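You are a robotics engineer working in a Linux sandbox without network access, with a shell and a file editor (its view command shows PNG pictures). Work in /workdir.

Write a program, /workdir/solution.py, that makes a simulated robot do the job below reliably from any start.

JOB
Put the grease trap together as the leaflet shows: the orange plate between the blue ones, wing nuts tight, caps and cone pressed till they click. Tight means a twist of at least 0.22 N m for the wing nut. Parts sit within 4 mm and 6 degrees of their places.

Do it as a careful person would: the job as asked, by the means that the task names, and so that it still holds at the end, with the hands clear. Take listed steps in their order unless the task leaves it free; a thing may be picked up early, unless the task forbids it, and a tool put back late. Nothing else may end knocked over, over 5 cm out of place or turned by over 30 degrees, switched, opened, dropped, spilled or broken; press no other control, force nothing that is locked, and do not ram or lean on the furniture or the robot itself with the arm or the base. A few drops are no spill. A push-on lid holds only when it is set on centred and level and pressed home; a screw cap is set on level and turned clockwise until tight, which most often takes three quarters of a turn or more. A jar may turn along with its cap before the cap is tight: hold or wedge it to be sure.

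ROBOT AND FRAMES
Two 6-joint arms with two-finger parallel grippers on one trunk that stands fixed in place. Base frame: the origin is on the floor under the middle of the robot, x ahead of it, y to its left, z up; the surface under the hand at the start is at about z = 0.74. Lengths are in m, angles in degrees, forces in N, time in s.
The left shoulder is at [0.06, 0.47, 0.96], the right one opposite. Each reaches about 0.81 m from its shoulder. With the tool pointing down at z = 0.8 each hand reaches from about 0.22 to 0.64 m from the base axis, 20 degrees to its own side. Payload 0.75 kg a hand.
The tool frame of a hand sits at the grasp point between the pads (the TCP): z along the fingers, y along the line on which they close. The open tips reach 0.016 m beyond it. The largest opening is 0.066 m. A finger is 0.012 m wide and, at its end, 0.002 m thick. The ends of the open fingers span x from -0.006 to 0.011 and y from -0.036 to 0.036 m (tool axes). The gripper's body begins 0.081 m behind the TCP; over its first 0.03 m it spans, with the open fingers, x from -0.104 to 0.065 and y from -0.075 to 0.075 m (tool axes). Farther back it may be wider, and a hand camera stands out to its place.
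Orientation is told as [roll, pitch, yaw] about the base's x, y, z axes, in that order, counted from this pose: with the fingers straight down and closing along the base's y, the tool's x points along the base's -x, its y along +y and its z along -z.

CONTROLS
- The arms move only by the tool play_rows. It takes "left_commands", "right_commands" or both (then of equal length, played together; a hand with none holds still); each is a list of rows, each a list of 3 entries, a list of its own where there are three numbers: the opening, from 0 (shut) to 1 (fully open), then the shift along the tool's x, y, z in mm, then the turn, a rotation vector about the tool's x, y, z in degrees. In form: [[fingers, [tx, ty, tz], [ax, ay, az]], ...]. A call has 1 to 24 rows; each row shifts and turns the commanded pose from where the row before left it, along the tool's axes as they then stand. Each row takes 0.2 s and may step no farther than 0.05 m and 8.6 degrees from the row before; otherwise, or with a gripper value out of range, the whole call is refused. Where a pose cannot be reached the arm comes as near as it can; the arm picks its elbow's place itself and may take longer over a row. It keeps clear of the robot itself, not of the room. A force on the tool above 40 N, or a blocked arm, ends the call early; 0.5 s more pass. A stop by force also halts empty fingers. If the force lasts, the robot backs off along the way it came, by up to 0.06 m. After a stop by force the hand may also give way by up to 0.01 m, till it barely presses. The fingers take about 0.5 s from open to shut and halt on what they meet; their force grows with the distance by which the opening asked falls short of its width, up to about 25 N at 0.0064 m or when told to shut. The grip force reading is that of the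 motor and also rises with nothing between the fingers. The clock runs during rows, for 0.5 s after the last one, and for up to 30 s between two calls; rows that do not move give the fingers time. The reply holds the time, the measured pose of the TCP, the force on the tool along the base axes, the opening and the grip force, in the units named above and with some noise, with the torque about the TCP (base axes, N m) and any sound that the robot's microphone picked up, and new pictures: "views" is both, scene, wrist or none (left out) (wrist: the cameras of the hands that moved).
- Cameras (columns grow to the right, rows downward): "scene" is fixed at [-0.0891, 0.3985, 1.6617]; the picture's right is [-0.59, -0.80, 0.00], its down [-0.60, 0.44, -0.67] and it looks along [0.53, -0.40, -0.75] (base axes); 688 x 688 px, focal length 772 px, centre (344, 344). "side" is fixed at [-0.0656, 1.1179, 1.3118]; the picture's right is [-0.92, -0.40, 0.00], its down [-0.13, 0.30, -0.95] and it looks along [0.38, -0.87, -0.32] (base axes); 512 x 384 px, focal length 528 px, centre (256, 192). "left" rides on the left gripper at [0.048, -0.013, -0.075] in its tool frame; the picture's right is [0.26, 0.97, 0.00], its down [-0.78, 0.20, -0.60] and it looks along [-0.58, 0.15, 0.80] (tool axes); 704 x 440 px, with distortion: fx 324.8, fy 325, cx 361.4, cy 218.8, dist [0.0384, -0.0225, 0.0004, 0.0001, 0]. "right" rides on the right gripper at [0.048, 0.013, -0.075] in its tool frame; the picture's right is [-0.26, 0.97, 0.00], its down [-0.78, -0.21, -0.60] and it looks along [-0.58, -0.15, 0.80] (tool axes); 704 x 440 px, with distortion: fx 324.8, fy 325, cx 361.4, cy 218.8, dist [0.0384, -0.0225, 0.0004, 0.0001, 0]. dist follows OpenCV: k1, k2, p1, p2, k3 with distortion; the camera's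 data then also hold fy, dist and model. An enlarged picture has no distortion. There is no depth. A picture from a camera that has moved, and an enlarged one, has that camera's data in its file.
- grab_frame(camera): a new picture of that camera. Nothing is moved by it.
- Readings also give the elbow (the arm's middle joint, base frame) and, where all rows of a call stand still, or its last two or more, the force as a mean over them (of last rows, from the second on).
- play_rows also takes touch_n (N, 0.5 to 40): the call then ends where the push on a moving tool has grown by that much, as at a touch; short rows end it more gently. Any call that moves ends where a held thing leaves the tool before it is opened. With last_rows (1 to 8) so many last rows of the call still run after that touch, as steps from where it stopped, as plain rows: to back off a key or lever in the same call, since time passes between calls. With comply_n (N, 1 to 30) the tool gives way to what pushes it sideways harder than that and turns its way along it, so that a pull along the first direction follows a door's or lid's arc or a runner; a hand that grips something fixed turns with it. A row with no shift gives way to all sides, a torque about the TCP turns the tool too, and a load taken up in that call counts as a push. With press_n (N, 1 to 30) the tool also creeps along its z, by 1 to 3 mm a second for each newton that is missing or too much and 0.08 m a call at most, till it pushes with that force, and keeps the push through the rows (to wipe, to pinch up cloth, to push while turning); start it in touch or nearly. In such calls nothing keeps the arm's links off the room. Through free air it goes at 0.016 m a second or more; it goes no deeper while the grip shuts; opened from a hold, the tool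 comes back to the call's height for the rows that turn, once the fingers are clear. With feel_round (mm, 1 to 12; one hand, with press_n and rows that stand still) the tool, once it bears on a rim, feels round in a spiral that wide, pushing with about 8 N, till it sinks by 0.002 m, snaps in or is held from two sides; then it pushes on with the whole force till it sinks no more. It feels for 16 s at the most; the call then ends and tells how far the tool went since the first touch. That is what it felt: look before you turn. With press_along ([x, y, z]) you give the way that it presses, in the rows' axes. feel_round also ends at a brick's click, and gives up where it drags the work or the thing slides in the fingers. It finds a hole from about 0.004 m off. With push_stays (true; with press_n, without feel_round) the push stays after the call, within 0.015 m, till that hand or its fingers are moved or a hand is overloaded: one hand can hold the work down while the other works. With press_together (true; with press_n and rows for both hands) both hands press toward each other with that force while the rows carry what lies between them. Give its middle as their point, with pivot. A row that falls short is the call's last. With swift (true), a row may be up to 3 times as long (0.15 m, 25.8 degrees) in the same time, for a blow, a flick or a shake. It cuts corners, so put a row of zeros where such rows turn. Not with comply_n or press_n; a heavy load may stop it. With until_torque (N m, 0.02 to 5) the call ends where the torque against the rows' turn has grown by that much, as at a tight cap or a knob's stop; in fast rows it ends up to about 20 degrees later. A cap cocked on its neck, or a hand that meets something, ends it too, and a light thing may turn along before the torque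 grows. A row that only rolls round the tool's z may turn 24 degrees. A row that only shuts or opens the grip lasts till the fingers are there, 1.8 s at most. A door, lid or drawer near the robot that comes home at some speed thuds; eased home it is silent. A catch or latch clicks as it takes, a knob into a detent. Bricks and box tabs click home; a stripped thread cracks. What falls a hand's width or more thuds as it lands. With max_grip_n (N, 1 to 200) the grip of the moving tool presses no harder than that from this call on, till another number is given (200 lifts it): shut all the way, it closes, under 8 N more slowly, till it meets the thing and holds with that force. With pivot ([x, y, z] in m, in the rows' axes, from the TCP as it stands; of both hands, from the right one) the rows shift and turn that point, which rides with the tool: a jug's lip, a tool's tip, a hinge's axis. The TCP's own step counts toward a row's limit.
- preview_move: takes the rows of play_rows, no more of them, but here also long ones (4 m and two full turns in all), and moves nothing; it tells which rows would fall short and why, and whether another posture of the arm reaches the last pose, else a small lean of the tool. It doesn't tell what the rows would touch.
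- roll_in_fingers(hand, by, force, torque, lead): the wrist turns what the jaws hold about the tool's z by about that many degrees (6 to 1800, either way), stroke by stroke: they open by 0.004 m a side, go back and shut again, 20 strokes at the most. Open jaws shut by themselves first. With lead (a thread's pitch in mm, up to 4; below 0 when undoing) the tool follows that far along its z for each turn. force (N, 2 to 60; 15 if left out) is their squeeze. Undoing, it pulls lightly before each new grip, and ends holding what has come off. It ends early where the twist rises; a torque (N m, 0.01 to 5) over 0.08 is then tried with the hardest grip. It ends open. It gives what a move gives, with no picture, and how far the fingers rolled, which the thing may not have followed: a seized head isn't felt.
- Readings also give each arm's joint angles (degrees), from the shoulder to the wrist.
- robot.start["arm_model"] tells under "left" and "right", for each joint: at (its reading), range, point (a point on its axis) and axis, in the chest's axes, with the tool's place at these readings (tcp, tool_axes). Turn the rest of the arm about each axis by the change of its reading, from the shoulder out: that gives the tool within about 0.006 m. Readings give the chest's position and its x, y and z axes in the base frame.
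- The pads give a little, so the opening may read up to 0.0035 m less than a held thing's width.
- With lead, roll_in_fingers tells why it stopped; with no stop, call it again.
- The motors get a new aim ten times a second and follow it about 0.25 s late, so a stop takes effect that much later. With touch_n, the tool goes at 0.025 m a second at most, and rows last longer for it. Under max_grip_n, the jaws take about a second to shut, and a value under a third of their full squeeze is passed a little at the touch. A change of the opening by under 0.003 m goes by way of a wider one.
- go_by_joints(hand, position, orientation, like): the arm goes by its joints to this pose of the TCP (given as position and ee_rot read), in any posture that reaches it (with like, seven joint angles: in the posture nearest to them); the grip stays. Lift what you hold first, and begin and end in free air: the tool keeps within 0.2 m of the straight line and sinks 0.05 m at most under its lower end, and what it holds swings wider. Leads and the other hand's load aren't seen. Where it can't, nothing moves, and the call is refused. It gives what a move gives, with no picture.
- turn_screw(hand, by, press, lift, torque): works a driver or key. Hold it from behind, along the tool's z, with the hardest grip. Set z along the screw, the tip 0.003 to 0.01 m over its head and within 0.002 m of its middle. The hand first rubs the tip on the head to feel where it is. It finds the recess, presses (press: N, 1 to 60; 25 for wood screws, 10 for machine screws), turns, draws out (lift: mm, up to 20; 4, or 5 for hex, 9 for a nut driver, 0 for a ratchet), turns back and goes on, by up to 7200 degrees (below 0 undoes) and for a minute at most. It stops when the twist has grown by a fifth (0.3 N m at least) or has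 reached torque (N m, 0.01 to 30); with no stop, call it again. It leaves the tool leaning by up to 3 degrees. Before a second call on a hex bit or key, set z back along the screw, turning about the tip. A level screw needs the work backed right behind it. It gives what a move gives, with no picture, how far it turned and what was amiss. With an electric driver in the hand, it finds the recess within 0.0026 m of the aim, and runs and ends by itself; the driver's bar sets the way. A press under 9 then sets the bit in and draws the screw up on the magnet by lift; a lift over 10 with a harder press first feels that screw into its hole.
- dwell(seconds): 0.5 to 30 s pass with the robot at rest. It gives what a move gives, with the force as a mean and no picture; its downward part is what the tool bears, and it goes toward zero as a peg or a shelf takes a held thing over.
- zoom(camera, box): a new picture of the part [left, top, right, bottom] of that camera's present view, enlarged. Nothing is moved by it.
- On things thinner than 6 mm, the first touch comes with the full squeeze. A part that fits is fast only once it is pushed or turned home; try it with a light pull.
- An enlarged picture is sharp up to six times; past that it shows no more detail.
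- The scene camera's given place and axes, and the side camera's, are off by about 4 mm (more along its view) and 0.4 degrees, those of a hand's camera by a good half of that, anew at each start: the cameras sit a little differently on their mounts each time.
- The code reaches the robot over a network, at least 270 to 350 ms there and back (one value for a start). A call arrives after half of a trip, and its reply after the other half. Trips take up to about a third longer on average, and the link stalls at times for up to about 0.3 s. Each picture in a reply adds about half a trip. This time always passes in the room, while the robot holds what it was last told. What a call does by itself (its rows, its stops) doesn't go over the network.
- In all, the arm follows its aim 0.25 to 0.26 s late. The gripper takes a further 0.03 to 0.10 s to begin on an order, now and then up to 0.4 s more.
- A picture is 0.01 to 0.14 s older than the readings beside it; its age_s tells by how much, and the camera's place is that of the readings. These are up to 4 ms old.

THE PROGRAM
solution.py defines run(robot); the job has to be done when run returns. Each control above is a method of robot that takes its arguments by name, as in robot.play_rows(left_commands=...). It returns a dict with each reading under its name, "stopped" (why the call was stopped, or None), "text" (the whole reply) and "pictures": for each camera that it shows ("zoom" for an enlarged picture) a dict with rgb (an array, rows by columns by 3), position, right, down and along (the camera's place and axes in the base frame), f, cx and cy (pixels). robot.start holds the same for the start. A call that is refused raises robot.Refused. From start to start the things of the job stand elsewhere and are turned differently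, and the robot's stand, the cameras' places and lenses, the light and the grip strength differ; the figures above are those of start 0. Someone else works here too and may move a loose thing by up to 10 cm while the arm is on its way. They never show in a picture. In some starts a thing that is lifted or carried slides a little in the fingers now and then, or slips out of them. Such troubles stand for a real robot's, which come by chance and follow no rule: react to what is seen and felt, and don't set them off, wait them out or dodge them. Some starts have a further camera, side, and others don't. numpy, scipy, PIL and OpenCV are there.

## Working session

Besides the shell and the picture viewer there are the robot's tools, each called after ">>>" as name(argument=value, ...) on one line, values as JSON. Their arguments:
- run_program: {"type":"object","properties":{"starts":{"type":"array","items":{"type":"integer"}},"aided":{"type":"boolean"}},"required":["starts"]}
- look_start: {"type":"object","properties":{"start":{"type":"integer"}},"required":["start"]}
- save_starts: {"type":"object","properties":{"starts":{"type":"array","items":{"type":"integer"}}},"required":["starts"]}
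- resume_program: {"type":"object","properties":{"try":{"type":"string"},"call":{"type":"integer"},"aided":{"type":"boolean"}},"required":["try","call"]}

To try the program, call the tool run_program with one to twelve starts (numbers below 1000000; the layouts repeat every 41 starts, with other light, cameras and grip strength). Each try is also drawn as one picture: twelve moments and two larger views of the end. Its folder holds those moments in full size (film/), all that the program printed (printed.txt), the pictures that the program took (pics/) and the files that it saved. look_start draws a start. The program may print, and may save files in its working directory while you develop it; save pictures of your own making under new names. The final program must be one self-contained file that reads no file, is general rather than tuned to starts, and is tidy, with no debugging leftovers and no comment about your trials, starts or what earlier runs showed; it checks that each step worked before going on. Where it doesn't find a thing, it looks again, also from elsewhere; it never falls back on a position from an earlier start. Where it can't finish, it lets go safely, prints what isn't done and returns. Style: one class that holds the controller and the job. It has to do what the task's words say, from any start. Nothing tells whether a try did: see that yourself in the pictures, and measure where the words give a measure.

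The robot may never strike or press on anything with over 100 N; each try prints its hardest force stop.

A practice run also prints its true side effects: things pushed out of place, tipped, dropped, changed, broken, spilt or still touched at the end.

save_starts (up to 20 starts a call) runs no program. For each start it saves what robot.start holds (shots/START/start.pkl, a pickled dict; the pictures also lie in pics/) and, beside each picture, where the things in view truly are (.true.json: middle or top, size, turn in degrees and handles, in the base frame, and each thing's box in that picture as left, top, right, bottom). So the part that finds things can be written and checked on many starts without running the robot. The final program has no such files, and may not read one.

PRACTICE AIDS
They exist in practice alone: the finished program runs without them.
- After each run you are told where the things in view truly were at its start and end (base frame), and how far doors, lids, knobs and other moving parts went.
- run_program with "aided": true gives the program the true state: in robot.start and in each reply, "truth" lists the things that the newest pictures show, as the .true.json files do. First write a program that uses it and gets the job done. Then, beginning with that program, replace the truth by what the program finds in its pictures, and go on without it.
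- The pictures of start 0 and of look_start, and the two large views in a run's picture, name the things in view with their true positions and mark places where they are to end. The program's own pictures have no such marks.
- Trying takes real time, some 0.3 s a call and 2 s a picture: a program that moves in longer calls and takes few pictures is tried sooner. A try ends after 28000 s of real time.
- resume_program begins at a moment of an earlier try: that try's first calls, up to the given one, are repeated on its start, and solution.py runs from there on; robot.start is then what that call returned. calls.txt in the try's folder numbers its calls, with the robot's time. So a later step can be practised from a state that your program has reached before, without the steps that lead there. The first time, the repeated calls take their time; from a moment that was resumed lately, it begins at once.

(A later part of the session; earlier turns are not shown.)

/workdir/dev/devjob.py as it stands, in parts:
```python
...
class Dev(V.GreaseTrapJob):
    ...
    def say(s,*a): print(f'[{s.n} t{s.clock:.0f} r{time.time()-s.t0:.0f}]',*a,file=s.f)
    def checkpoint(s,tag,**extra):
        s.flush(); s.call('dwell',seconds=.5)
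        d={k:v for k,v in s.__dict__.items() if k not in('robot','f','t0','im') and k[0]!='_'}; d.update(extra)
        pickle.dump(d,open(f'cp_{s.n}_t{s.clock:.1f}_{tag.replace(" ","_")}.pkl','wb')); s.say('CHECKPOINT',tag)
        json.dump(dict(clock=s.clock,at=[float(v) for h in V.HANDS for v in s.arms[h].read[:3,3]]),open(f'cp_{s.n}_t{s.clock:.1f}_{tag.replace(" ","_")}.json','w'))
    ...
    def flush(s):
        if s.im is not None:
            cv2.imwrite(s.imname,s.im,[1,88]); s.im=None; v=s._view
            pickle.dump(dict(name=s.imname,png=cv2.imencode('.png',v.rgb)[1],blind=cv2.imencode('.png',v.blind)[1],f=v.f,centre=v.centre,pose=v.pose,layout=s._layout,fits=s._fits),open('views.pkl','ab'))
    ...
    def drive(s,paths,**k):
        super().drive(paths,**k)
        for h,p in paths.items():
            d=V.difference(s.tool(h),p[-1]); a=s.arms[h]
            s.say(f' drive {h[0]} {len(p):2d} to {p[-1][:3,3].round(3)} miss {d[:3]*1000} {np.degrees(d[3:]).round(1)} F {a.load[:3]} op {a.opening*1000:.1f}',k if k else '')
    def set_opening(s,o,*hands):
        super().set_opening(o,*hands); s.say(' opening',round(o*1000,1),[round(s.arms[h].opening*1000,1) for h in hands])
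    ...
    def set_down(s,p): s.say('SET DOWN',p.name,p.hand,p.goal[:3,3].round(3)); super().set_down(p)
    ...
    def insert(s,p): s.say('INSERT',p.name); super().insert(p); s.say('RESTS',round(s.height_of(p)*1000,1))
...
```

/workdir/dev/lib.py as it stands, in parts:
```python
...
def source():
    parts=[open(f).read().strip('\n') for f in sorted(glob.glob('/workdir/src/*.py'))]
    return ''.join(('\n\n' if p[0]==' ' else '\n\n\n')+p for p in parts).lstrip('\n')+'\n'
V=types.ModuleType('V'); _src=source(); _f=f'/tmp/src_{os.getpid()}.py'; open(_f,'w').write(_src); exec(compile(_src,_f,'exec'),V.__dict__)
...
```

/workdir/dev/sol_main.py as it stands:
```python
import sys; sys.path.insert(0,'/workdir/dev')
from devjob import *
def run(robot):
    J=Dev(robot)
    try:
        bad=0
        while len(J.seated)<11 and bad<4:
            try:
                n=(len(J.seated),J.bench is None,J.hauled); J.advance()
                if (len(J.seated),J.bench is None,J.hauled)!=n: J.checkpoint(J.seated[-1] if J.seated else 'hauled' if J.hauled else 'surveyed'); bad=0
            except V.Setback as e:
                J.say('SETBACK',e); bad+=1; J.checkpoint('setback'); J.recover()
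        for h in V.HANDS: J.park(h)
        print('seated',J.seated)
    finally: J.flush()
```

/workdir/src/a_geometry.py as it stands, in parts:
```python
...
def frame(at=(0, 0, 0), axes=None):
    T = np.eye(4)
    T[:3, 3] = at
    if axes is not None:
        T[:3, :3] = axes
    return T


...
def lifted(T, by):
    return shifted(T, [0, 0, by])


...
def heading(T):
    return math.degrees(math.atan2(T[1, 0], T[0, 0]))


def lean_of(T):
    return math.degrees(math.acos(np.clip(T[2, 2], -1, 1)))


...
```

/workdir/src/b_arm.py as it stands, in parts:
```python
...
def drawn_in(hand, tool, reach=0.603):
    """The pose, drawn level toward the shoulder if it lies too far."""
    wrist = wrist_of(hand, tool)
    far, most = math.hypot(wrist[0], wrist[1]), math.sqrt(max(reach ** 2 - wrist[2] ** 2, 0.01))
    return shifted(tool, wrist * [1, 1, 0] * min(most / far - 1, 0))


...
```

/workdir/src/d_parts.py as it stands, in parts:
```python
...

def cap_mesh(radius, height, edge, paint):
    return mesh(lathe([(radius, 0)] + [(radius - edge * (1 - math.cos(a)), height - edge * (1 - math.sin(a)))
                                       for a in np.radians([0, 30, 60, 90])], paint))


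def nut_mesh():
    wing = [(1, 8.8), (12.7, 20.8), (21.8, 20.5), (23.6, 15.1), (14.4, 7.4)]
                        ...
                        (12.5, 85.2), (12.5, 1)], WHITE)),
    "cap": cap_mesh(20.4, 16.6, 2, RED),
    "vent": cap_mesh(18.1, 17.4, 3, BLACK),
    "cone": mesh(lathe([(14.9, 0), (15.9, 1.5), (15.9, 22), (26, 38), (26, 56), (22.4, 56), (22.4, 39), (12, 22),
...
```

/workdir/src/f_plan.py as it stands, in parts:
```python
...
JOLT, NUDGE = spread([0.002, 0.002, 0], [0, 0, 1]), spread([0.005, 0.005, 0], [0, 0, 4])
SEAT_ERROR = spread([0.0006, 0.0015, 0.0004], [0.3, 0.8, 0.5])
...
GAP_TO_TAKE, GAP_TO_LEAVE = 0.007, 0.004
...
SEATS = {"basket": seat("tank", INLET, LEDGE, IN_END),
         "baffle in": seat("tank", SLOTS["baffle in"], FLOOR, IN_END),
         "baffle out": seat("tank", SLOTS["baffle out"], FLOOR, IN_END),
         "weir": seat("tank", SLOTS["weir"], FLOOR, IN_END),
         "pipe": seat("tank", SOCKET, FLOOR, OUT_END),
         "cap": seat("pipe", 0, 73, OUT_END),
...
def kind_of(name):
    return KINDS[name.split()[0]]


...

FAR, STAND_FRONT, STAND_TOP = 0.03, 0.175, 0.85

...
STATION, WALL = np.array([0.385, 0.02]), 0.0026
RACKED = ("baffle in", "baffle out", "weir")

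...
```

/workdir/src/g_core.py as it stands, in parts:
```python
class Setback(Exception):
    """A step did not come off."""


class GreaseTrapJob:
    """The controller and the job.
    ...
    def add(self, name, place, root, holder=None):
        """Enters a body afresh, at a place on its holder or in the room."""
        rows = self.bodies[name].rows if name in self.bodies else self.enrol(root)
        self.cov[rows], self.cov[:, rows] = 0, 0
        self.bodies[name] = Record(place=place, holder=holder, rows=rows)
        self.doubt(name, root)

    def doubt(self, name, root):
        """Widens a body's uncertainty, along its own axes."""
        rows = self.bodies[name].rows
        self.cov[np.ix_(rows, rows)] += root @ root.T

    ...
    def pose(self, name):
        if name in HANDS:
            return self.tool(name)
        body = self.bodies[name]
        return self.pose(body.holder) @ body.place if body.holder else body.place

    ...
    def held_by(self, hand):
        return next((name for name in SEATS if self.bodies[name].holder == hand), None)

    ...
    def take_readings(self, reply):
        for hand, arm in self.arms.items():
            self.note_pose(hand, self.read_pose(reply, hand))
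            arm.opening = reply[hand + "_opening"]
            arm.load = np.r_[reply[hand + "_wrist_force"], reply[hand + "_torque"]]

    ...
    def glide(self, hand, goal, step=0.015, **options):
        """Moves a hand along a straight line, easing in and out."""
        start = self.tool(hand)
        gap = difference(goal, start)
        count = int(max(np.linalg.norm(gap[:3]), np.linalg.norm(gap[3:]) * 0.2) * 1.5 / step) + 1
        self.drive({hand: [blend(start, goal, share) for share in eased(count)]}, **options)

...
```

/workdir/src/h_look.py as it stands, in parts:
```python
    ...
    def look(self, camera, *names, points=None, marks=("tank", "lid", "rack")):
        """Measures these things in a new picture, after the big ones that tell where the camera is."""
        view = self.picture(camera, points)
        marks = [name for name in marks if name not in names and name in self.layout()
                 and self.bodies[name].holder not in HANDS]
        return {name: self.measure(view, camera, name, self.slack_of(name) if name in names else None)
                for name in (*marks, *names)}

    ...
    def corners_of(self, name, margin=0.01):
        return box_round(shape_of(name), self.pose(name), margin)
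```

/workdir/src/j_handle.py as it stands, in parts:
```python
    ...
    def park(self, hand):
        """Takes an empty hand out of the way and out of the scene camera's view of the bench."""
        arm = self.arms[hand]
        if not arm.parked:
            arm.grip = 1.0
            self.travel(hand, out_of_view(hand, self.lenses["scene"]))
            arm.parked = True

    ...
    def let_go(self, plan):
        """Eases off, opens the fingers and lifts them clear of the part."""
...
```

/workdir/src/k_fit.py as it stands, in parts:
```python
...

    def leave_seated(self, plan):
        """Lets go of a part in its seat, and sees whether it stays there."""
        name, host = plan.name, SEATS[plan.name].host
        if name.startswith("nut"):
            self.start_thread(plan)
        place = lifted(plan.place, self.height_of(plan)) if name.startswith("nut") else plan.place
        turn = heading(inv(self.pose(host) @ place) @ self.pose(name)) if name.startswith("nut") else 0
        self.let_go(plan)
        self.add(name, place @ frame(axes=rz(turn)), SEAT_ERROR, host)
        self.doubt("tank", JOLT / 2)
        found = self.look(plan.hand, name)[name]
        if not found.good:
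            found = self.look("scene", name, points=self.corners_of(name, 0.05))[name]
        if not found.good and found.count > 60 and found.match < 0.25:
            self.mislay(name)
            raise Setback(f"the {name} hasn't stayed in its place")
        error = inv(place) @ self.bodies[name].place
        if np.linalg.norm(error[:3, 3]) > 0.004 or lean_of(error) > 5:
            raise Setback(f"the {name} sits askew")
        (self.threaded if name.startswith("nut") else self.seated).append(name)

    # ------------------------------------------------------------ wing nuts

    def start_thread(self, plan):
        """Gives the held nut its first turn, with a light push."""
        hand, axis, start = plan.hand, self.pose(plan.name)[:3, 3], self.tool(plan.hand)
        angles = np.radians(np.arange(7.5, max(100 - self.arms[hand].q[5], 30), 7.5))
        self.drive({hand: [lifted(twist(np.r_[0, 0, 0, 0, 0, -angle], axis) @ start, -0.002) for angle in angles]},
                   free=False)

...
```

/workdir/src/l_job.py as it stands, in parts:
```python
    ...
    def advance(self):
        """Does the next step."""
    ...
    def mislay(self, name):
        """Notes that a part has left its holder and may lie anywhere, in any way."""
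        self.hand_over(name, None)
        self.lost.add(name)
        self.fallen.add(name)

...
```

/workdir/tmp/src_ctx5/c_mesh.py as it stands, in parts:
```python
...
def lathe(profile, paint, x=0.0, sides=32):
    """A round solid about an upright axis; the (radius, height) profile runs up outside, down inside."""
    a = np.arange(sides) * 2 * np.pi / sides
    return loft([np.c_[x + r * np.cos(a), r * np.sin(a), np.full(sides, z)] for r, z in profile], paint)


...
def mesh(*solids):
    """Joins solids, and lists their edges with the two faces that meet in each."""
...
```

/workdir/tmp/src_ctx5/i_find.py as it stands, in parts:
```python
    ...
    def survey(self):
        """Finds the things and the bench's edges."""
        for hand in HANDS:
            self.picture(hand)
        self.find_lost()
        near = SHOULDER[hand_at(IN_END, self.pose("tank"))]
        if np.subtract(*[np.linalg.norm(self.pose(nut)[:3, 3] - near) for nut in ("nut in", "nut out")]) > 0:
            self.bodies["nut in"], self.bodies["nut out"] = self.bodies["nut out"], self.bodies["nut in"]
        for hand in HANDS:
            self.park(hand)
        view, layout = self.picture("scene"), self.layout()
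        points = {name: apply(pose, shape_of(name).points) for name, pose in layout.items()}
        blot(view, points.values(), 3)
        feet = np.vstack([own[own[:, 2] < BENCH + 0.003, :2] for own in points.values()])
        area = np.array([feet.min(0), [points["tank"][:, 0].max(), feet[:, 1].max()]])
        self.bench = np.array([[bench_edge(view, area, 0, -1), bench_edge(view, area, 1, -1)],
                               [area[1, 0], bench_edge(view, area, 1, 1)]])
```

```bash
cd /workdir; cat tmp/prof.py; echo ----; cat tmp/prof5.py; echo ---; cat tmp/t2.py; echo ---; cat tmp/lays.py; ls runs
```

```text
import sys; sys.path.insert(0,'/workdir/dev')
from lib import *
def allviews(name,runs):
    out=[]
    for r in runs:
        for v in views(r):
            for n in v.fits:
                if n.split()[0]==name and n in v.layout and v.fits[n]>.4: out.append((r,v,n))
    return out
def test(name,cands,runs,root=V.spread(.0012,3),verbose=True):
    vs=allviews(name,runs); rng=np.random.default_rng(0)
    for label,sh in cands.items():
        rows=[]
        for r,v,n in vs:
            P=v.layout[n]; others=[(V.shape_of(m),p) for m,p in V.without(v.layout,n).items()]
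            f=V.fit([v],sh,P,root,others,V.apply(P,sh.middle))
            if f.count>40: rows.append((r[:3]+v.name[:6],f.match,V.lean_of(f.pose),np.linalg.norm(f.step[:3])*1000))
        a=np.array([x[1:] for x in rows]); print(label,len(a),'match %.3f lean %.2f shift %.2f'%tuple(a.mean(0)))
        if verbose: print('    ',' '.join(f'{x[0]}:{x[1]:.2f}/{x[2]:.1f}' for x in rows))
if __name__=='__main__':
    L=lambda p,c:V.mesh(V.lathe(p,c))
    runs=[os.path.basename(os.path.dirname(f)) for f in sorted(glob.glob('/workdir/runs/*/views.pkl'))]; print(runs)
    runs=[r for r in runs if r[:3]>='018']
    test('cap',{'old':V.SHAPES['cap'],
      'a':L([(20.4,0),(20.4,14.5),(19.2,16.9)],V.RED),'b':L([(20.4,0),(20.4,14),(19.4,16.5)],V.RED),'c':L([(20.4,0),(20.4,13.5),(19.0,16.5)],V.RED),'d':L([(20.4,0),(20.4,14),(19.6,16.8)],V.RED),
      'smooth':L([(20.4,0),(20.4,14),(20,15.4),(19.2,16.4),(18,16.9)],V.RED)},runs)
def descend(name,make,start,steps,runs,root,rounds=2,pick=lambda x:True,lean=.03):
    vs=[x for x in allviews(name,runs) if pick(x)]; print(len(vs),'views')
    def score(k):
        sh=make(**k); m=[]
        for r,v,n in vs:
            P=v.layout[n]; others=[(V.shape_of(a),p) for a,p in V.without(v.layout,n).items() if V.distance(p,P)<.25]
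            f=V.fit([v],sh,P,root,others,V.apply(P,sh.middle),rounds=2)
            if f.count>40: m.append((f.match,min(V.lean_of(f.pose),3)))
        m=np.mean(m,0); return m[0]-lean*m[1],m
    k=dict(start); best,m=score(k); print(k,best,m,flush=True)
    for _ in range(rounds):
        for key,st in steps.items():
            for sg in(1,-1):
                moved=False
                while True:
                    t=k|{key:round(k[key]+sg*st,3)}; s,m=score(t)
                    if s<=best+.001: break
                    k,best,moved=t,s,True; print(key,k[key],round(best,3),m,flush=True)
                if moved: break
        steps={a:b/2 for a,b in steps.items()}
    print(k,best); return k
----
import sys; sys.path.insert(0,'/workdir/tmp')
from prof import *
runs=[os.path.basename(os.path.dirname(f)) for f in sorted(glob.glob('/workdir/runs/*/views.pkl'))]; runs=[r for r in runs if r[:3]>='018']
def vent(R,H,a,b): return V.mesh(V.lathe([(R,0),(R,H-a),(R-b,H)],V.BLACK))
print(V.SHAPES['vent'].high)
test('vent',{'old':V.SHAPES['vent'],'sharp':V.mesh(V.lathe([(17.6,0),(17.6,17)],V.BLACK)),'ch':vent(17.8,17,1.5,.7)},runs,root=V.spread(.002,2))
descend('vent',vent,dict(R=17.8,H=17,a=1.5,b=.7),dict(R=.4,H=.8,a=.6,b=.3),runs,V.spread(.002,2),lean=.01)
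---
from lays import *
def sim(st):
    L=layout(st); t0=time.time(); xt,yt=L['tank'][:2,3]
    bench=np.array([[xt-.29,yt-.70],[xt+.12,yt+.70]])
    haul=V.plan_haul(L,bench)
    if not haul: print(st,'NO HAUL'); return topview(L,bench,None,str(st))
    L0=dict(L)
    S=haul.way[-1]; msg=f'{st} tank {L["tank"][:2,3]}->{S[:2,3].round(3)} {[tilt(g) for g in haul.holds.values()]} t{time.time()-t0:.0f} '
    moves=[]
    for it in range(14):
        block=[n for n in V.SEATS if n not in V.RACKED and V.gap_to({n:L[n]},haul.swept,.012)<0]
        later=V.without(L,*block)|{'tank':S}
        todo=block+[n for n in V.SEATS if n not in V.RACKED and n not in block and not V.can_fit(later,n)]
        if not todo: break
        for n in todo:
            p=V.plan_staging(L,n,bench,V.without(later,*todo),[haul.swept])
            if p: break
        if not p: msg+=f'STUCK {todo}'; break
        L[n]=p.goal; moves.append(f'{n}:{p.hand[0]}{tilt(p.goal@p.grip)}')
    L['tank']=S; fit=[]
    for n in V.SEATS:
        p=V.plan_fitting(V.built_up_to(n,L),n); fit.append(f'{n}:{tilt(p.goal@p.grip)}/{p.cost:.1f}' if p else n+':NONE')
    print(msg,' '.join(moves),f't{time.time()-t0:.0f}\n      ',' '.join(fit),flush=True)
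    return topview(L,bench,haul.swept,str(st),L0)
from multiprocessing import Pool
montage(Pool(2).map(sim,list(map(int,sys.argv[1:])),1),2 if len(sys.argv)<8 else 4)
---
import sys; sys.path.insert(0,'/workdir/dev')
from lib import *
D=pickle.load(open('/workdir/tmp/truths.pkl','rb'))
def layout(st):
    T=truth(D[st%41]); L={}
    if st%41==35: T.append(('tank',V.frame([.635,-.05,.74],V.rz(-90))))
    for n,t in T:
        if n not in('baffle','nut'): L[n]=t
    b=sorted([t for n,t in T if n=='baffle'],key=lambda t:V.distance(t,L['weir'])); L['baffle in'],L['baffle out']=b[1],b[0]
    b=sorted([t for n,t in T if n=='nut'],key=lambda t:np.linalg.norm(t[:3,3]-V.SHOULDER['left'])); L['nut in'],L['nut out']=b
    return L
def tilt(T): return round(np.degrees(np.arccos(-T[2,2])))
def topview(L,bench,swept=None,title='',L0=None):
    s=500; im=np.full((int(.75*s),int(1.7*s),3),40,np.uint8)
    P=lambda p:np.stack([(.8-p[...,1])*s,(.9-p[...,0])*s],-1).astype(int)
    cv2.rectangle(im,tuple(P(bench[0])),tuple(P(bench[1])),(90,90,90),-1)
    def dots(p,c):
        q=P(p); q=q[(q>=0).all(1)&(q<im.shape[1::-1]).all(1)]; im[q[:,1],q[:,0]]=c
    if swept is not None: dots(swept[swept[:,2]<.865],(130,110,130))
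    for n,t in L.items():
        sh=V.shape_of(n); dots(V.apply(t,sh.tree.data),V.PAINTS[sh.paints[0]][::-1] if n not in('tank','cone') else (200,200,170))
        if L0 and V.distance(L0[n],t)>.001: cv2.line(im,tuple(P(L0[n][:3,3])),tuple(P(t[:3,3])),(0,255,255))
    for h in V.HANDS:
        for r in(.3,.6): cv2.circle(im,tuple(P(V.SHOULDER[h])),int(r*s),(0,120,0))
    cv2.putText(im,title,(5,20),0,.7,(255,255,255)); return im
004_start1
005_start1
006_start1
007_start1
008_start1
009_start1
010_start1
010_start2
011_start3
011_start4
011_start5
011_start6
011_start7
011_start8
012_start18
013_start1
013_start2
014_start1
014_start5
015_start1
016_start1
016_start2
017_start1
018_start1
019_start1
019_start2
020_start1
021_start1
022_start1
023_start1
024_start1
025_start1
026_start1
027_start1
028_start1
029_start1
030_start1
```

```bash
cd /workdir; grep -hE "CHECKPOINT|TAKE|INSERT|SET DOWN|HAUL|TIGHTEN|FIND" runs/019_start1/log.txt runs/022_start1/log.txt runs/023_start1/log.txt runs/030_start1/log.txt | cut -c1-100; OMP_NUM_THREADS=1 timeout 500 python tmp/prof5.py 2>&1 | cut -c1-400 | tail -20
```

```text
[2 t0 r6] FIND {'rack', 'vent', 'basket', 'cone', 'baffle in', 'weir', 'cap', 'tank', 'baffle out', 
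[20 t55 r116] CHECKPOINT surveyed
[20 t55 r119] TAKE basket left tilt 0 cost 0.1
[44 t104 r204] TAKE pipe right tilt 10 cost 0.1
[69 t165 r320] TAKE cap right tilt 20 cost 0.9
[20 t55 r3] TAKE basket left tilt 0 cost 0.1
[44 t103 r85] TAKE pipe right tilt 10 cost 0.1
[71 t168 r202] TAKE cap right tilt 20 cost 0.9
[94 t230 r301] TAKE nut in left tilt 20 cost 2.2
[118 t290 r397] TAKE cone right tilt 0 cost 0.0
[140 t349 r488] CHECKPOINT haul
[140 t349 r488] HAUL [0.39 0.02 0.74]
[172 t417 r603] CHECKPOINT hauled
[172 t417 r0] TAKE basket left tilt 0 cost 0.2
[181 t432 r30] INSERT basket
[211 t478 r110] CHECKPOINT basket
[211 t478 r111] TAKE baffle in left tilt 35 cost 4.5
[219 t494 r137] INSERT baffle in
[254 t547 r232] CHECKPOINT baffle in
[254 t547 r232] TAKE baffle out left tilt 35 cost 1.9
[261 t560 r255] INSERT baffle out
[300 t619 r364] CHECKPOINT baffle out
[300 t619 r364] TAKE weir left tilt 28 cost 1.1
[308 t635 r390] INSERT weir
[347 t694 r500] CHECKPOINT weir
[347 t694 r500] TAKE pipe right tilt 0 cost 0.0
[357 t719 r537] INSERT pipe
[418 t813 r748] CHECKPOINT pipe
[516 t1077 r1] CHECKPOINT tighten nut in
[516 t1077 r1] TIGHTEN nut in
[566 t1223 r189] CHECKPOINT nut in
[566 t1223 r197] TAKE nut out right tilt 0 cost 0.6
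[576 t1258 r230] SET DOWN nut out right [ 0.3  -0.23  0.74]
[587 t1280 r255] TAKE nut out right tilt 0 cost 3.3
[595 t1292 r270] INSERT nut out
[617 t1354 r354] CHECKPOINT tighten nut out
[617 t1354 r354] TIGHTEN nut out
[664 t1482 r547] CHECKPOINT nut out
[664 t1482 r547] TAKE cone right tilt 35 cost 2.2
[672 t1497 r567] INSERT cone
[696 t1549 r650] CHECKPOINT cone
[696 t1549 r651] TAKE vent right tilt 0 cost 1.3
[706 t1573 r678] INSERT vent
[722 t1602 r731] CHECKPOINT setback
[726 t1615 r746] CHECKPOINT setback
[730 t1627 r760] CHECKPOINT setback
[734 t1640 r774] CHECKPOINT setback
[0.02 0.02 0.02]
old 9 match 0.807 lean 2.07 shift 0.85
     019v011_s:0.95/1.7 019v011_s:0.90/1.4 022v033_r:0.94/1.9 030v104_r:0.95/2.3 030v127_r:0.94/0.3 030v128_r:0.96/1.7 030v129_r:0.56/0.6 030v131_r:0.45/3.8 030v132_r:0.62/5.0
sharp 9 match 0.748 lean 3.35 shift 0.94
     019v011_s:0.78/4.9 019v011_s:0.73/3.2 022v033_r:0.82/2.5 030v104_r:0.85/2.7 030v127_r:0.83/0.9 030v128_r:0.89/6.0 030v129_r:0.60/1.4 030v131_r:0.59/5.0 030v132_r:0.64/3.6
ch 9 match 0.787 lean 3.74 shift 1.22
     019v011_s:0.83/3.4 019v011_s:0.80/4.0 022v033_r:0.87/4.0 030v104_r:0.87/3.9 030v127_r:0.85/4.2 030v128_r:0.90/3.7 030v129_r:0.64/4.5 030v131_r:0.62/2.3 030v132_r:0.69/3.6
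10 views
{'R': 17.8, 'H': 17, 'a': 1.5, 'b': 0.7} 0.7539787434244482 [0.78 2.96]
H 17.8 0.756 [0.79 2.93]
b 1.0 0.788 [0.81 1.94]
R 17.6 0.789 [0.81 1.87]
{'R': 17.6, 'H': 17.8, 'a': 1.5, 'b': 1.0} 0.7894213368535558
```

```bash
cd /workdir; sed -n 1,75p runs/022_start1/log.txt | cut -c1-170; cat runs/022_start1/calls.txt | sed -n 20,50p | cut -c1-150
```

```text
[20 t55 r3] SHIFT basket left [0.42 0.31 0.74] tilt 0
[20 t55 r3] TAKE basket left tilt 0 cost 0.1
[22 t68 r19]  drive l 44 to [0.33 0.12 0.99] miss [ 0.09  1.08 -5.6 ] [0.5 0.4 0. ] F [-5.3  7.7 -1. ] op 66.2 {'rest': 2}
[23 t68 r22] picture v015_left.jpg
[23 t68 r22]    tank       ok  m0.75 n340 s7 step [-3.58 -4.31 11.16] [-2.36 -1.98  0.63] | est-true [ 8.46 -5.63  0.31] yaw 0 lean 0.0/0
[23 t68 r22]    rack       ok  m0.77 n263 s7 step [-1.47  1.44  2.13] [ 0.18 -0.18  0.18] | est-true [ 8.7  -5.7   0.21] yaw -0 lean 0.0/0
[24 t72 r27]  drive l 11 to [0.45 0.19 0.86] miss [-1.38 -2.   -0.97] [-0.2  0.2 -0.2] F [ 0.8 -1.5  3.2] op 66.2 {'rest': 2}
[25 t72 r29] picture v016_left.jpg
[25 t72 r29]    tank       ok  m0.74 n206 s4 step [-0.49 -0.29  3.6 ] [-0.33 -0.08  0.23] | est-true [ 8.63 -6.06  0.11] yaw -0 lean 0.0/0
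[25 t72 r30]    rack       ok  m0.76 n207 s4 step [ 0.12 -0.72 -1.08] [-0.07 -0.02 -0.02] | est-true [ 8.85 -5.9   0.07] yaw -0 lean 0.0/0
[25 t72 r30]    basket     ok  m0.66 n410 s7 step [ 0.02 -0.15  1.12] [ 0.14 -0.01 -0.01] | est-true [ 8.33 -5.96  0.74] yaw 1 lean 0.1/0
[26 t76 r32]  drive l  3 to [0.45 0.19 0.83] miss [-0.03  0.86  0.16] [ 0.2  0.1 -0.2] F [ 0.3 -1.4  4.7] op 26.1 
[27 t77 r34]  drive l  3 to [0.45 0.19 0.81] miss [ 0.71 -0.98  0.39] [-0.2 -0.1 -0. ] F [ 1.5 -0.7  3.3] op 26.1 
[28 t79 r36]  drive l  1 to [0.45 0.19 0.81] miss [ 0.31  0.34 -0.59] [ 0.  -0.1  0.2] F [ 6.5 -3.4 -0.7] op 26.1 
[29 t80 r38]  opening 0 [11.1]
[30 t82 r42]  drive l  4 to [0.45 0.19 0.84] miss [-0.87  1.81 -2.59] [ 0.5  0.2 -0.1] F [ 0.8 -0.7 -6.5] op 11.1 {'rest': 2}
[31 t82 r45] picture v017_left.jpg
[31 t82 r45]    tank       BAD m0.63 n12 s0 step [ 0.31  0.34 -0.5 ] [0.02 0.07 0.07] | est-true [ 8.49 -5.78  0.16] yaw -0 lean 0.0/0
[31 t82 r45]    rack       ok  m0.77 n172 s1 step [-0.47  0.03 -0.37] [ 0.1  -0.05 -0.02] | est-true [ 8.71 -5.88 -0.1 ] yaw -0 lean 0.0/0
[31 t82 r45]    basket     ok  m0.62 n319 s6 step [-1.18  0.79 -1.64] [-0.83  0.79 -0.5 ] | est-true [ 8.15 -5.67  0.3 ] yaw 0 lean 0.8/0
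[32 t87 r52]  drive l 10 to [0.42 0.3  0.84] miss [0.8  0.37 1.81] [ 0.1 -0.2 -0.1] F [ 8.4 -5.2 -4.6] op 11.1 {'rest': 2}
[33 t87 r55] picture v018_left.jpg
[33 t87 r55]    tank       ok  m0.85 n41 s4 step [ 0.2 -0.9  3. ] [-0.18 -0.63  0.06] | est-true [ 8.46 -5.76  0.17] yaw 0 lean 0.0/0
[33 t87 r55]    rack       ok  m0.77 n228 s5 step [-0.95  0.12 -2.29] [-0.17  0.41  0.12] | est-true [ 8.66 -5.91 -0.12] yaw -0 lean 0.0/0
[33 t87 r56]    basket     ok  m0.77 n322 s4 step [ 0.13 -0.13 -0.14] [-0.12 -0.18  0.17] | est-true [ 8.65 -5.13  0.79] yaw -0 lean 0.4/2
[34 t90 r59]  drive l  3 to [0.42 0.3  0.81] miss [ 0.18 -0.21  2.88] [-0.3 -0.4  0.4] F [ 0.8 -0.3  2.7] op 11.1 
[35 t91 r62]  drive l  1 to [0.42 0.3  0.81] miss [-0.75  0.39  0.43] [-0.1 -0.1  0.2] F [-4.7  2.7  2.1] op 11.1 {'free': False}
[36 t92 r64]  drive l  1 to [0.42 0.3  0.81] miss [-0.38  0.09  0.22] [0.  0.1 0. ] F [-5.8  2.3  5.8] op 11.1 {'free': False}
[37 t94 r66]  drive l  1 to [0.42 0.3  0.81] miss [ 1.72 -0.4   1.68] [-0.2 -0.5 -0.2] F [ 0.8 -0.7  7.8] op 11.1 {'free': False}
[38 t95 r69]  drive l  1 to [0.42 0.3  0.81] miss [ 2.02 -0.39  4.36] [-0.2 -0.6 -0.2] F [-1.   0.2 15.2] op 11.2 {'free': False}
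[39 t96 r71]  drive l  1 to [0.42 0.3  0.8 ] miss [ 2.92 -0.6   7.22] [-0.3 -0.8 -0.2] F [-4.   2.  21.5] op 11.2 {'free': False}
[40 t97 r73]  drive l  1 to [0.43 0.3  0.81] miss [ 0.2  -0.11  0.38] [-0.1 -0.1  0. ] F [-0.4 -0.7  6.1] op 11.2 {'free': False}
[41 t99 r75]  opening 20.4 [20.3]
[42 t101 r78]  drive l  5 to [0.43 0.3  0.83] miss [-0.03  0.3  -3.13] [0.1 0.2 0.1] F [-0.6 -0.6 -7. ] op 20.3 
[43 t103 r80]  drive l  3 to [0.43 0.3  0.86] miss [ 0.33 -0.43 -1.51] [-0.1  0.2 -0.4] F [ 0.3 -0.2 -5.7] op 65.6 {'rest': 2}
[44 t103 r82] picture v019_left.jpg
[44 t103 r82]    tank       ok  m0.87 n82 s2 step [ 0.54 -1.05 -0.48] [ 0.01 -0.    0.12] | est-true [ 8.57 -5.96  0.17] yaw 0 lean 0.0/0
[44 t103 r82]    rack       ok  m0.75 n255 s3 step [ 0.14  0.48 -0.13] [-0.07  0.16 -0.16] | est-true [ 8.73 -5.88 -0.11] yaw -0 lean 0.0/0
[44 t103 r82]    basket     ok  m0.74 n397 s24 step [-2.1  -1.49 -0.06] [-0.64  0.55  0.36] | est-true [ 8.8  -4.92 -0.23] yaw 0 lean 0.3/0
[44 t103 r85] SHIFT pipe right [ 0.33 -0.69  0.74] tilt 10
[44 t103 r85] TAKE pipe right tilt 10 cost 0.1
[46 t116 r99]  drive l 35 to [0.1  0.67 0.96] miss [ 0.99 -0.37  2.38] [ 0.7 -0.   0.3] F [1.  6.4 0.2] op 65.6 {'rest': 2}
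[48 t123 r107]  drive r 25 to [ 0.33 -0.12  0.99] miss [-0.41  0.42 -5.1 ] [-0.4  0.4 -0.3] F [-6.7 -7.4 -4. ] op 66.0 {'rest': 2}
[49 t123 r110] picture v020_right.jpg
[49 t123 r110]    tank       ok  m0.74 n471 s4 step [-5.92  8.36  4.07] [ 1.75 -0.72 -2.31] | est-true [ 8.73 -5.42  0.06] yaw -0 lean 0.0/0
[49 t123 r110]    lid        ok  m0.81 n264 s3 step [-1.23 -0.56  1.19] [-0.14 -0.04 -0.05] | est-true [ 9.07 -6.27  0.44] yaw -0 lean 0.0/0
[49 t123 r111]    rack       ok  m0.80 n56 s1 step [-0.64  0.24 -0.12] [0.02 0.03 0.07] 
[50 t128 r116]  drive r  9 to [0.4  0.01 0.88] miss [-0.72 -0.21 -4.13] [-0.6  0.6 -0.1] F [ -7.3 -10.2   0.4] op 66.0 {'rest': 2}
[51 t128 r118] picture v021_right.jpg
[51 t128 r118]    tank       ok  m0.85 n152 s3 step [ 0.28 -1.98  1.37] [ 0.01 -0.41  0.08] | est-true [ 8.69 -5.42  0.07] yaw -0 lean 0.0/0
[51 t128 r119]    rack       ok  m0.78 n248 s1 step [-0.07 -0.01 -0.28] [-0.13  0.01 -0.01] | est-true [ 9.09 -5.51  0.07] yaw -0 lean 0.0/0
[51 t128 r119]    pipe       ok  m0.66 n309 s5 step [ 0.55 -0.85 -1.  ] [-0.04 -0.02  0.05] | est-true [ 8.38 -5.65  0.1 ] yaw 58 lean 0.0/0
[52 t131 r122]  drive r  3 to [0.4  0.01 0.85] miss [-0.71 -1.63 -2.67] [-0.2 -0.2  0.3] F [3.1 4.1 2.7] op 44.9 
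[53 t132 r124]  drive r  1 to [0.4  0.01 0.85] miss [0.18 0.55 1.71] [0.1 0.  0.2] F [ -8.1 -11.    0.2] op 44.9 
[54 t134 r126]  drive r  2 to [0.4  0.01 0.83] miss [ 0.93 -0.54  1.18] [ 0.1 -0.3 -0.3] F [2.  2.2 2.8] op 44.9 
[55 t135 r128]  drive r  1 to [0.4  0.01 0.83] miss [ 0.33  0.05 -0.86] [-0.2  0.1  0.1] F [-3.  -3.7  0.8] op 44.9 
[56 t137 r130]  opening 0 [30.9]
[57 t139 r134]  drive r  4 to [0.4  0.01 0.86] miss [-0.38 -0.78 -1.11] [ 0.  -0.2  0. ] F [ 0.   1.6 -6.4] op 30.9 {'rest': 2}
[58 t139 r137] picture v022_right.jpg
[58 t139 r137]    tank       ok  m0.91 n100 s1 step [ 0.1  -0.21  0.64] [-0.08 -0.06 -0.23] | est-true [ 8.46 -5.33  0.23] yaw -0 lean 0.0/0
[58 t139 r138]    rack       ok  m0.80 n210 s1 step [-0.44  0.19 -0.14] [-0.01  0.    0.04] | est-true [ 8.93 -5.47  0.18] yaw -0 lean 0.0/0
[58 t139 r139]    pipe       ok  m0.63 n330 s2 step [ 0.44  1.33 -0.54] [ 0.26  0.4  -0.15] | est-true [ 8.82 -6.83 -1.51] yaw 58 lean 0.4/1
[60 t153 r162]  drive r 45 to [ 0.33 -0.69  0.86] miss [ 2.44 -2.16  6.01] [-0.6 -0.8  0.1] F [ 1.1 -0.5  2.6] op 30.4 {'rest': 2}
[61 t153 r166] picture v023_right.jpg
[61 t153 r166]    lid        ok  m0.63 n64 s3 step [-2.49  2.81 -3.45] [ 0.13  0.35 -0.15] | est-true [ 8.34 -6.27  0.46] yaw -0 lean 0.0/0
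[61 t153 r167]    pipe       ok  m0.60 n335 s4 step [ 0.09 -0.09 -0.27] [ 0.21  0.21 -0.23] | est-true [ 5.05 -5.32  1.2 ] yaw 47 lean 1.2/1
[62 t157 r173]  drive r  4 to [ 0.33 -0.69  0.84] miss [-0.7  -0.57  1.67] [-0.3  0.  -0.4] F [ 0.5 -0.6  4.6] op 30.4 
[63 t158 r176]  drive r  1 to [ 0.33 -0.69  0.83] miss [0.33 0.48 0.09] [ 0.  -0.   0.1] F [-2.1  1.4  3.2] op 30.4 {'free': False}
[64 t159 r178]  drive r  1 to [ 0.33 -0.69  0.83] miss [ 1.26 -0.59  1.44] [-0.2 -0.4  0.2] F [1.1 0.  8. ] op 30.4 {'free': False}
[65 t160 r180]  drive r  1 to [ 0.33 -0.69  0.83] miss [ 2.18 -0.88  4.2 ] [-0.4 -0.7  0.2] F [-1.4  1.6 13.4] op 30.4 {'free': False}
[66 t162 r183]  drive r  1 to [ 0.33 -0.69  0.82] miss [ 3.61 -2.76  6.94] [-0.7 -1.1  0.1] F [-1.9  3.3 18.1] op 30.4 {'free': False}
[67 t163 r185]  drive r  1 to [ 0.33 -0.69  0.83] miss [ 0.01 -0.07  0.49] [ 0.1 -0.1  0.1] F [-0.3  1.8  1.2] op 30.4 {'free': False}
[68 t164 r187]  opening 39.0 [39.3]
[69 t166 r189]  drive r  4 to [ 0.33 -0.69  0.85] miss [-0.21  0.2  -0.79] [ 0.2  0.2 -0. ] F [ 0.8  0.4 -5.5] op 39.3 
[70 t168 r192]  drive r  3 to [ 0.33 -0.69  0.88] miss [ 0.52  0.32 -0.49] [ 0.1 -0.4 -0. ] F [-0.5 -0.1 -4.2] op 66.1 {'rest': 2}
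20 53.4 s dwell
21 62.5 s play_rows
22 67.8 s play_rows
23 68.2 s zoom
24 72.5 s play_rows
25 73.0 s zoom
26 75.6 s play_rows
27 77.3 s play_rows
28 78.7 s play_rows
29 80.0 s play_rows
30 82.2 s play_rows
31 82.6 s zoom
32 86.6 s play_rows
33 87.0 s zoom
34 89.7 s play_rows
35 91.0 s play_rows
36 92.2 s play_rows
37 93.5 s play_rows
38 94.8 s play_rows
39 96.0 s play_rows
40 97.3 s play_rows
41 98.6 s play_rows
42 100.7 s play_rows
43 102.7 s play_rows
44 103.2 s zoom
45 112.4 s play_rows
46 115.9 s play_rows
47 121.7 s play_rows
48 123.2 s play_rows
49 123.6 s zoom
50 127.8 s play_rows
```

```bash
cd /workdir; python - <<'EOF'
import re
def sub(f,a,b):
    s=open(f).read(); assert s.count(a)==1,(f,a,s.count(a)); open(f,'w').write(s.replace(a,b))
sub('src/d_parts.py','"vent": cap_mesh(18.1, 17.4, 3, BLACK),','"vent": mesh(lathe([(17.7, 0), (17.7, 16.2), (16.6, 17.7)], BLACK)),')
sub('src/d_parts.py','''def cap_mesh(radius, height, edge, paint):
    return mesh(lathe([(radius, 0)] + [(radius - edge * (1 - math.cos(a)), height - edge * (1 - math.sin(a)))
                                       for a in np.radians([0, 30, 60, 90])], paint))


''','')
sub('src/d_parts.py','"cap": cap_mesh(20.4, 16.6, 2, RED),','"cap": mesh(lathe([(20.4, 0), (20.4, 14.6), (20.13, 15.6), (19.4, 16.33), (18.4, 16.6)], RED)),')
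s=open('src/k_fit.py').read()
a=s.index('    def leave_seated'); b=s.index('    # ------------------------------------------------------------ wing nuts')
s=s[:a]+'''    def inspect(self, name, hand, place):
        """Sees whether a part has stayed in its place, with a second camera if the first doesn't show that."""
        fits = []
        for camera, points in ((hand, None), ("scene", self.corners_of(name, 0.05))):
            self.add(name, place, SEAT_ERROR, SEATS[name].host)
            fits.append(self.look(camera, name, points=points)[name])
            error = inv(place) @ self.bodies[name].place
            if fits[-1].good and np.linalg.norm(error[:2, 3]) < 0.004 and error[2, 3] < 0.0035 and lean_of(error) < 5.5:
                return
        if fits[-1].good:
            raise Setback(f"the {name} sits askew")
        if any(found.count > 60 for found in fits) and all(found.match < 0.3 for found in fits):
            self.mislay(name)
            raise Setback(f"the {name} hasn't stayed in its place")

    def leave_seated(self, plan):
        """Lets go of a part in its seat; one that has clicked in needs no further look."""
        name, host, place = plan.name, SEATS[plan.name].host, plan.place
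        if name in NUTS:
            self.start_thread(plan)
            offset = inv(self.pose(host) @ place) @ self.pose(name)
            place = place @ frame([0, 0, offset[2, 3]], rz(heading(offset)))
        self.let_go(plan)
        self.add(name, place, SEAT_ERROR, host)
        self.doubt("tank", JOLT / 2)
        if kind_of(name).home:
            self.inspect(name, plan.hand, place)
        (self.threaded if name in NUTS else self.seated).append(name)

'''+s[b:]
open('src/k_fit.py','w').write(s)
sub('src/f_plan.py','RACKED = ("baffle in", "baffle out", "weir")','RACKED, NUTS = ("baffle in", "baffle out", "weir"), ("nut in", "nut out")')
sub('src/f_plan.py','FAR, STAND_FRONT, STAND_TOP = 0.03, 0.175, 0.85','FAR, STAND_FRONT, STAND_TOP, OVER_ALL = 0.03, 0.175, 0.85, 0.95')
sub('src/i_find.py','for nut in ("nut in", "nut out")]','for nut in NUTS]')
s=open('src/l_job.py').read()
a=s.index('        for hand, arm in self.arms.items():\n            if not arm.parked and not self.held_by(hand):\n                self.drive')
s=s[:a]+'''        low = [hand for hand in HANDS if not self.held_by(hand) and self.tool(hand)[2, 3] < OVER_ALL - 0.01]
        for hand in low:
            self.drive({hand: [self.tool(hand)]}, free=False)
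            self.set_opening(self.arms[hand].opening + 2 * GAP_TO_LEAVE, hand)
        for hand in low:
            tool = self.tool(hand)
            for height in (min(tool[2, 3] + 0.03, OVER_ALL), OVER_ALL):
                self.glide(hand, drawn_in(hand, lifted(tool, height - tool[2, 3])), 0.012)

    def work(self):
        """Goes on step by step; gives up where several setbacks bring it no nearer to the end."""
        setbacks, shaken, progress = 0, False, None
        for _ in range(MOST_STEPS):
            if progress != (self.hauled, len(self.seated)):
                progress, setbacks = (self.hauled, len(self.seated)), 0
            if len(self.seated) == len(SEATS) or setbacks > MOST_SETBACKS:
                break
            try:
                if shaken:
                    self.recover()
                shaken = False
                self.advance()
            except Setback as setback:
                print("Setback:", setback)
                setbacks, shaken = setbacks + 1, True

    def stand_clear(self):
        """Puts down what is still held and takes both hands away."""
        for _ in range(3):
            try:
                if len(self.seated) < len(SEATS):
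                    self.recover()
                if self.plan:
                    self.plan.goal = self.plan.origin
                    self.set_down(self.plan)
                for hand in HANDS:
                    self.park(hand)
                return
            except Setback as setback:
                print("Setback:", setback)

    def run(self):
        self.work()
        self.stand_clear()
        undone = [name for name in SEATS if name not in self.seated]
        print("Not done: " + ", ".join(undone) if undone else "The grease trap is put together.")
'''
open('src/l_job.py','w').write(s)
open('src/z_run.py','w').write('''def run(robot):
    GreaseTrapJob(robot).run()
''')
sub('src/g_core.py','class Setback(Exception):','''# ---------------------------------------------------------------- the controller

MOST_STEPS, MOST_SETBACKS = 120, 7


class Setback(Exception):''')
s=open('dev/devjob.py').read()
s+='''    def advance(s):
        n=(len(s.seated),s.bench is None,s.hauled)
        try: super().advance()
        except V.Setback as e: s.say('SETBACK',e); s.checkpoint('setback'); raise
        if (len(s.seated),s.bench is None,s.hauled)!=n: s.checkpoint(s.seated[-1] if s.seated else 'hauled' if s.hauled else 'surveyed')
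    def recover(s):
        s.say('RECOVER')
        try: super().recover()
        except V.Setback as e: s.say('SETBACK in recover',e); raise
'''
open('dev/devjob.py','w').write(s)
open('dev/sol_main.py','w').write('''import sys; sys.path.insert(0,'/workdir/dev')
from devjob import *
def run(robot):
    J=Dev(robot)
    try: J.run()
    finally: J.flush()
''')
EOF
cp dev/sol_main.py solution.py
cat > dev/build.py <<'EOF'
import sys; sys.path.insert(0,'/workdir/dev')
from lib import source
open('/workdir/solution.py','w').write(source())
EOF
cat > tmp/sum.sh <<'EOF'
#!/bin/bash
for r in "$@"; do echo "== $r"; grep -hE "CHECKPOINT|TAKE|INSERT|SET DOWN|HAUL|TIGHTEN|FIND|SETBACK|RECOVER|!!|RESTS|PRESS" /workdir/runs/$r/log.txt | grep -v "grown by" | cut -c1-${W:-150}; done
EOF
chmod +x tmp/sum.sh; cd dev; python -c "
from devjob import *
print(len(source().splitlines()))"
```

```text
2016
```

>>> run_program(starts=[2,3], aided=true)

```text
start 2: the program ran to its end; ended at 2356 s after 1345 calls; force stops 0; side effects: none; picture: runs/031_start2/film.png
truly, at the start (base frame, m): baffle plate middle [0.706, 0.263, 0.801], turned -124.0 degrees; weir plate middle [0.737, 0.309, 0.801], turned -124.0 degrees; baffle plate middle [0.675, 0.218, 0.801], turned -124.0 degrees; scrap basket middle [0.424, 0.034, 0.774], turned 0.0 degrees; standpipe middle [0.422, 0.212, 0.782], turned -23.0 degrees; trap lid middle [0.529, -0.428, 0.756], turned 5.0 degrees; pipe cap middle [0.451, -0.091, 0.748], turned 97.0 degrees; wing nut middle [0.36, -0.073, 0.752], turned -172.0 degrees; wing nut middle [0.345, -0.134, 0.752], turned -96.0 degrees; inlet cone middle [0.451, -0.178, 0.768], turned -69.0 degrees; vent cap middle [0.446, -0.296, 0.749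], turned -93.0 degrees; grease trap tank middle [0.585, -0.05, 0.808], turned -90.0 degrees
truly, at the end (base frame, m): baffle plate middle [0.378, -0.034, 0.801], turned -90.0 degrees; weir plate middle [0.379, 0.016, 0.801], turned -90.0 degrees; baffle plate middle [0.378, 0.066, 0.801], turned -90.0 degrees; scrap basket middle [0.378, 0.115, 0.818], turned -90.0 degrees; standpipe middle [0.379, -0.077, 0.79], turned -30.0 degrees; trap lid middle [0.38, 0.023, 0.875], turned -90.0 degrees; pipe cap middle [0.379, -0.077, 0.83], turned 1.0 degrees; wing nut middle [0.402, 0.532, 0.752], turned 15.0 degrees; wing nut middle [0.524, -0.586, 0.752], turned 165.0 degrees; inlet cone middle [0.525, -0.289, 0.768], turned -92.0 degrees; vent cap middle [0.446, -0.296, 0.749], turned -93.0 degrees
Setback: the move was stopped: stopped in row 9 (right hand): the held thing left the tool; the commanded pose is now the measured one
Setback: the move was stopped: stopped in row 1 (left hand): the held thing left the tool; the commanded pose is now the measured one
Setback: not where it was: lid, tank
Setback: not where it was: nut in
Not done: nut in, nut out, cone, vent

start 3: the program ran to its end; ended at 1518 s after 697 calls; force stops 0; side effects: none; picture: runs/031_start3/film.png
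truly, at the start (base frame, m): baffle plate middle [0.634, 0.302, 0.801], turned -127.0 degrees; weir plate middle [0.666, 0.347, 0.801], turned -127.0 degrees; baffle plate middle [0.601, 0.258, 0.801], turned -127.0 degrees; scrap basket middle [0.453, 0.256, 0.774], turned 12.0 degrees; standpipe middle [0.37, 0.131, 0.782], turned -153.0 degrees; trap lid middle [0.452, -0.433, 0.756], turned 29.0 degrees; pipe cap middle [0.364, -0.033, 0.748], turned 130.0 degrees; wing nut middle [0.404, 0.031, 0.752], turned 151.0 degrees; wing nut middle [0.299, -0.136, 0.752], turned -84.0 degrees; inlet cone middle [0.388, -0.166, 0.768], turned -168.0 degrees; vent cap middle [0.322, -0.196, 0.749], turned 84.0 degrees; grease trap tank middle [0.535, -0.05, 0.808], turned -90.0 degrees; slotted drying block middle [0.634, 0.302, 0.767], turned -127.0 degrees
truly, at the end (base frame, m): baffle plate middle [0.387, -0.029, 0.801], turned -88.0 degrees; weir plate middle [0.386, 0.022, 0.801], turned -88.0 degrees; baffle plate middle [0.385, 0.071, 0.801], turned -88.0 degrees; scrap basket middle [0.384, 0.122, 0.818], turned -88.0 degrees; standpipe middle [0.389, -0.071, 0.79], turned -11.0 degrees; trap lid middle [0.387, 0.027, 0.875], turned -88.0 degrees; pipe cap middle [0.389, -0.071, 0.83], turned 123.0 degrees; wing nut middle [0.38, 0.179, 0.876], turned -46.0 degrees; wing nut middle [0.391, -0.125, 0.876], turned 35.0 degrees; inlet cone middle [0.384, 0.12, 0.892], turned 56.0 degrees; vent cap middle [0.39, -0.071, 0.873], turned 130.0 degrees
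The grease trap is put together.
```

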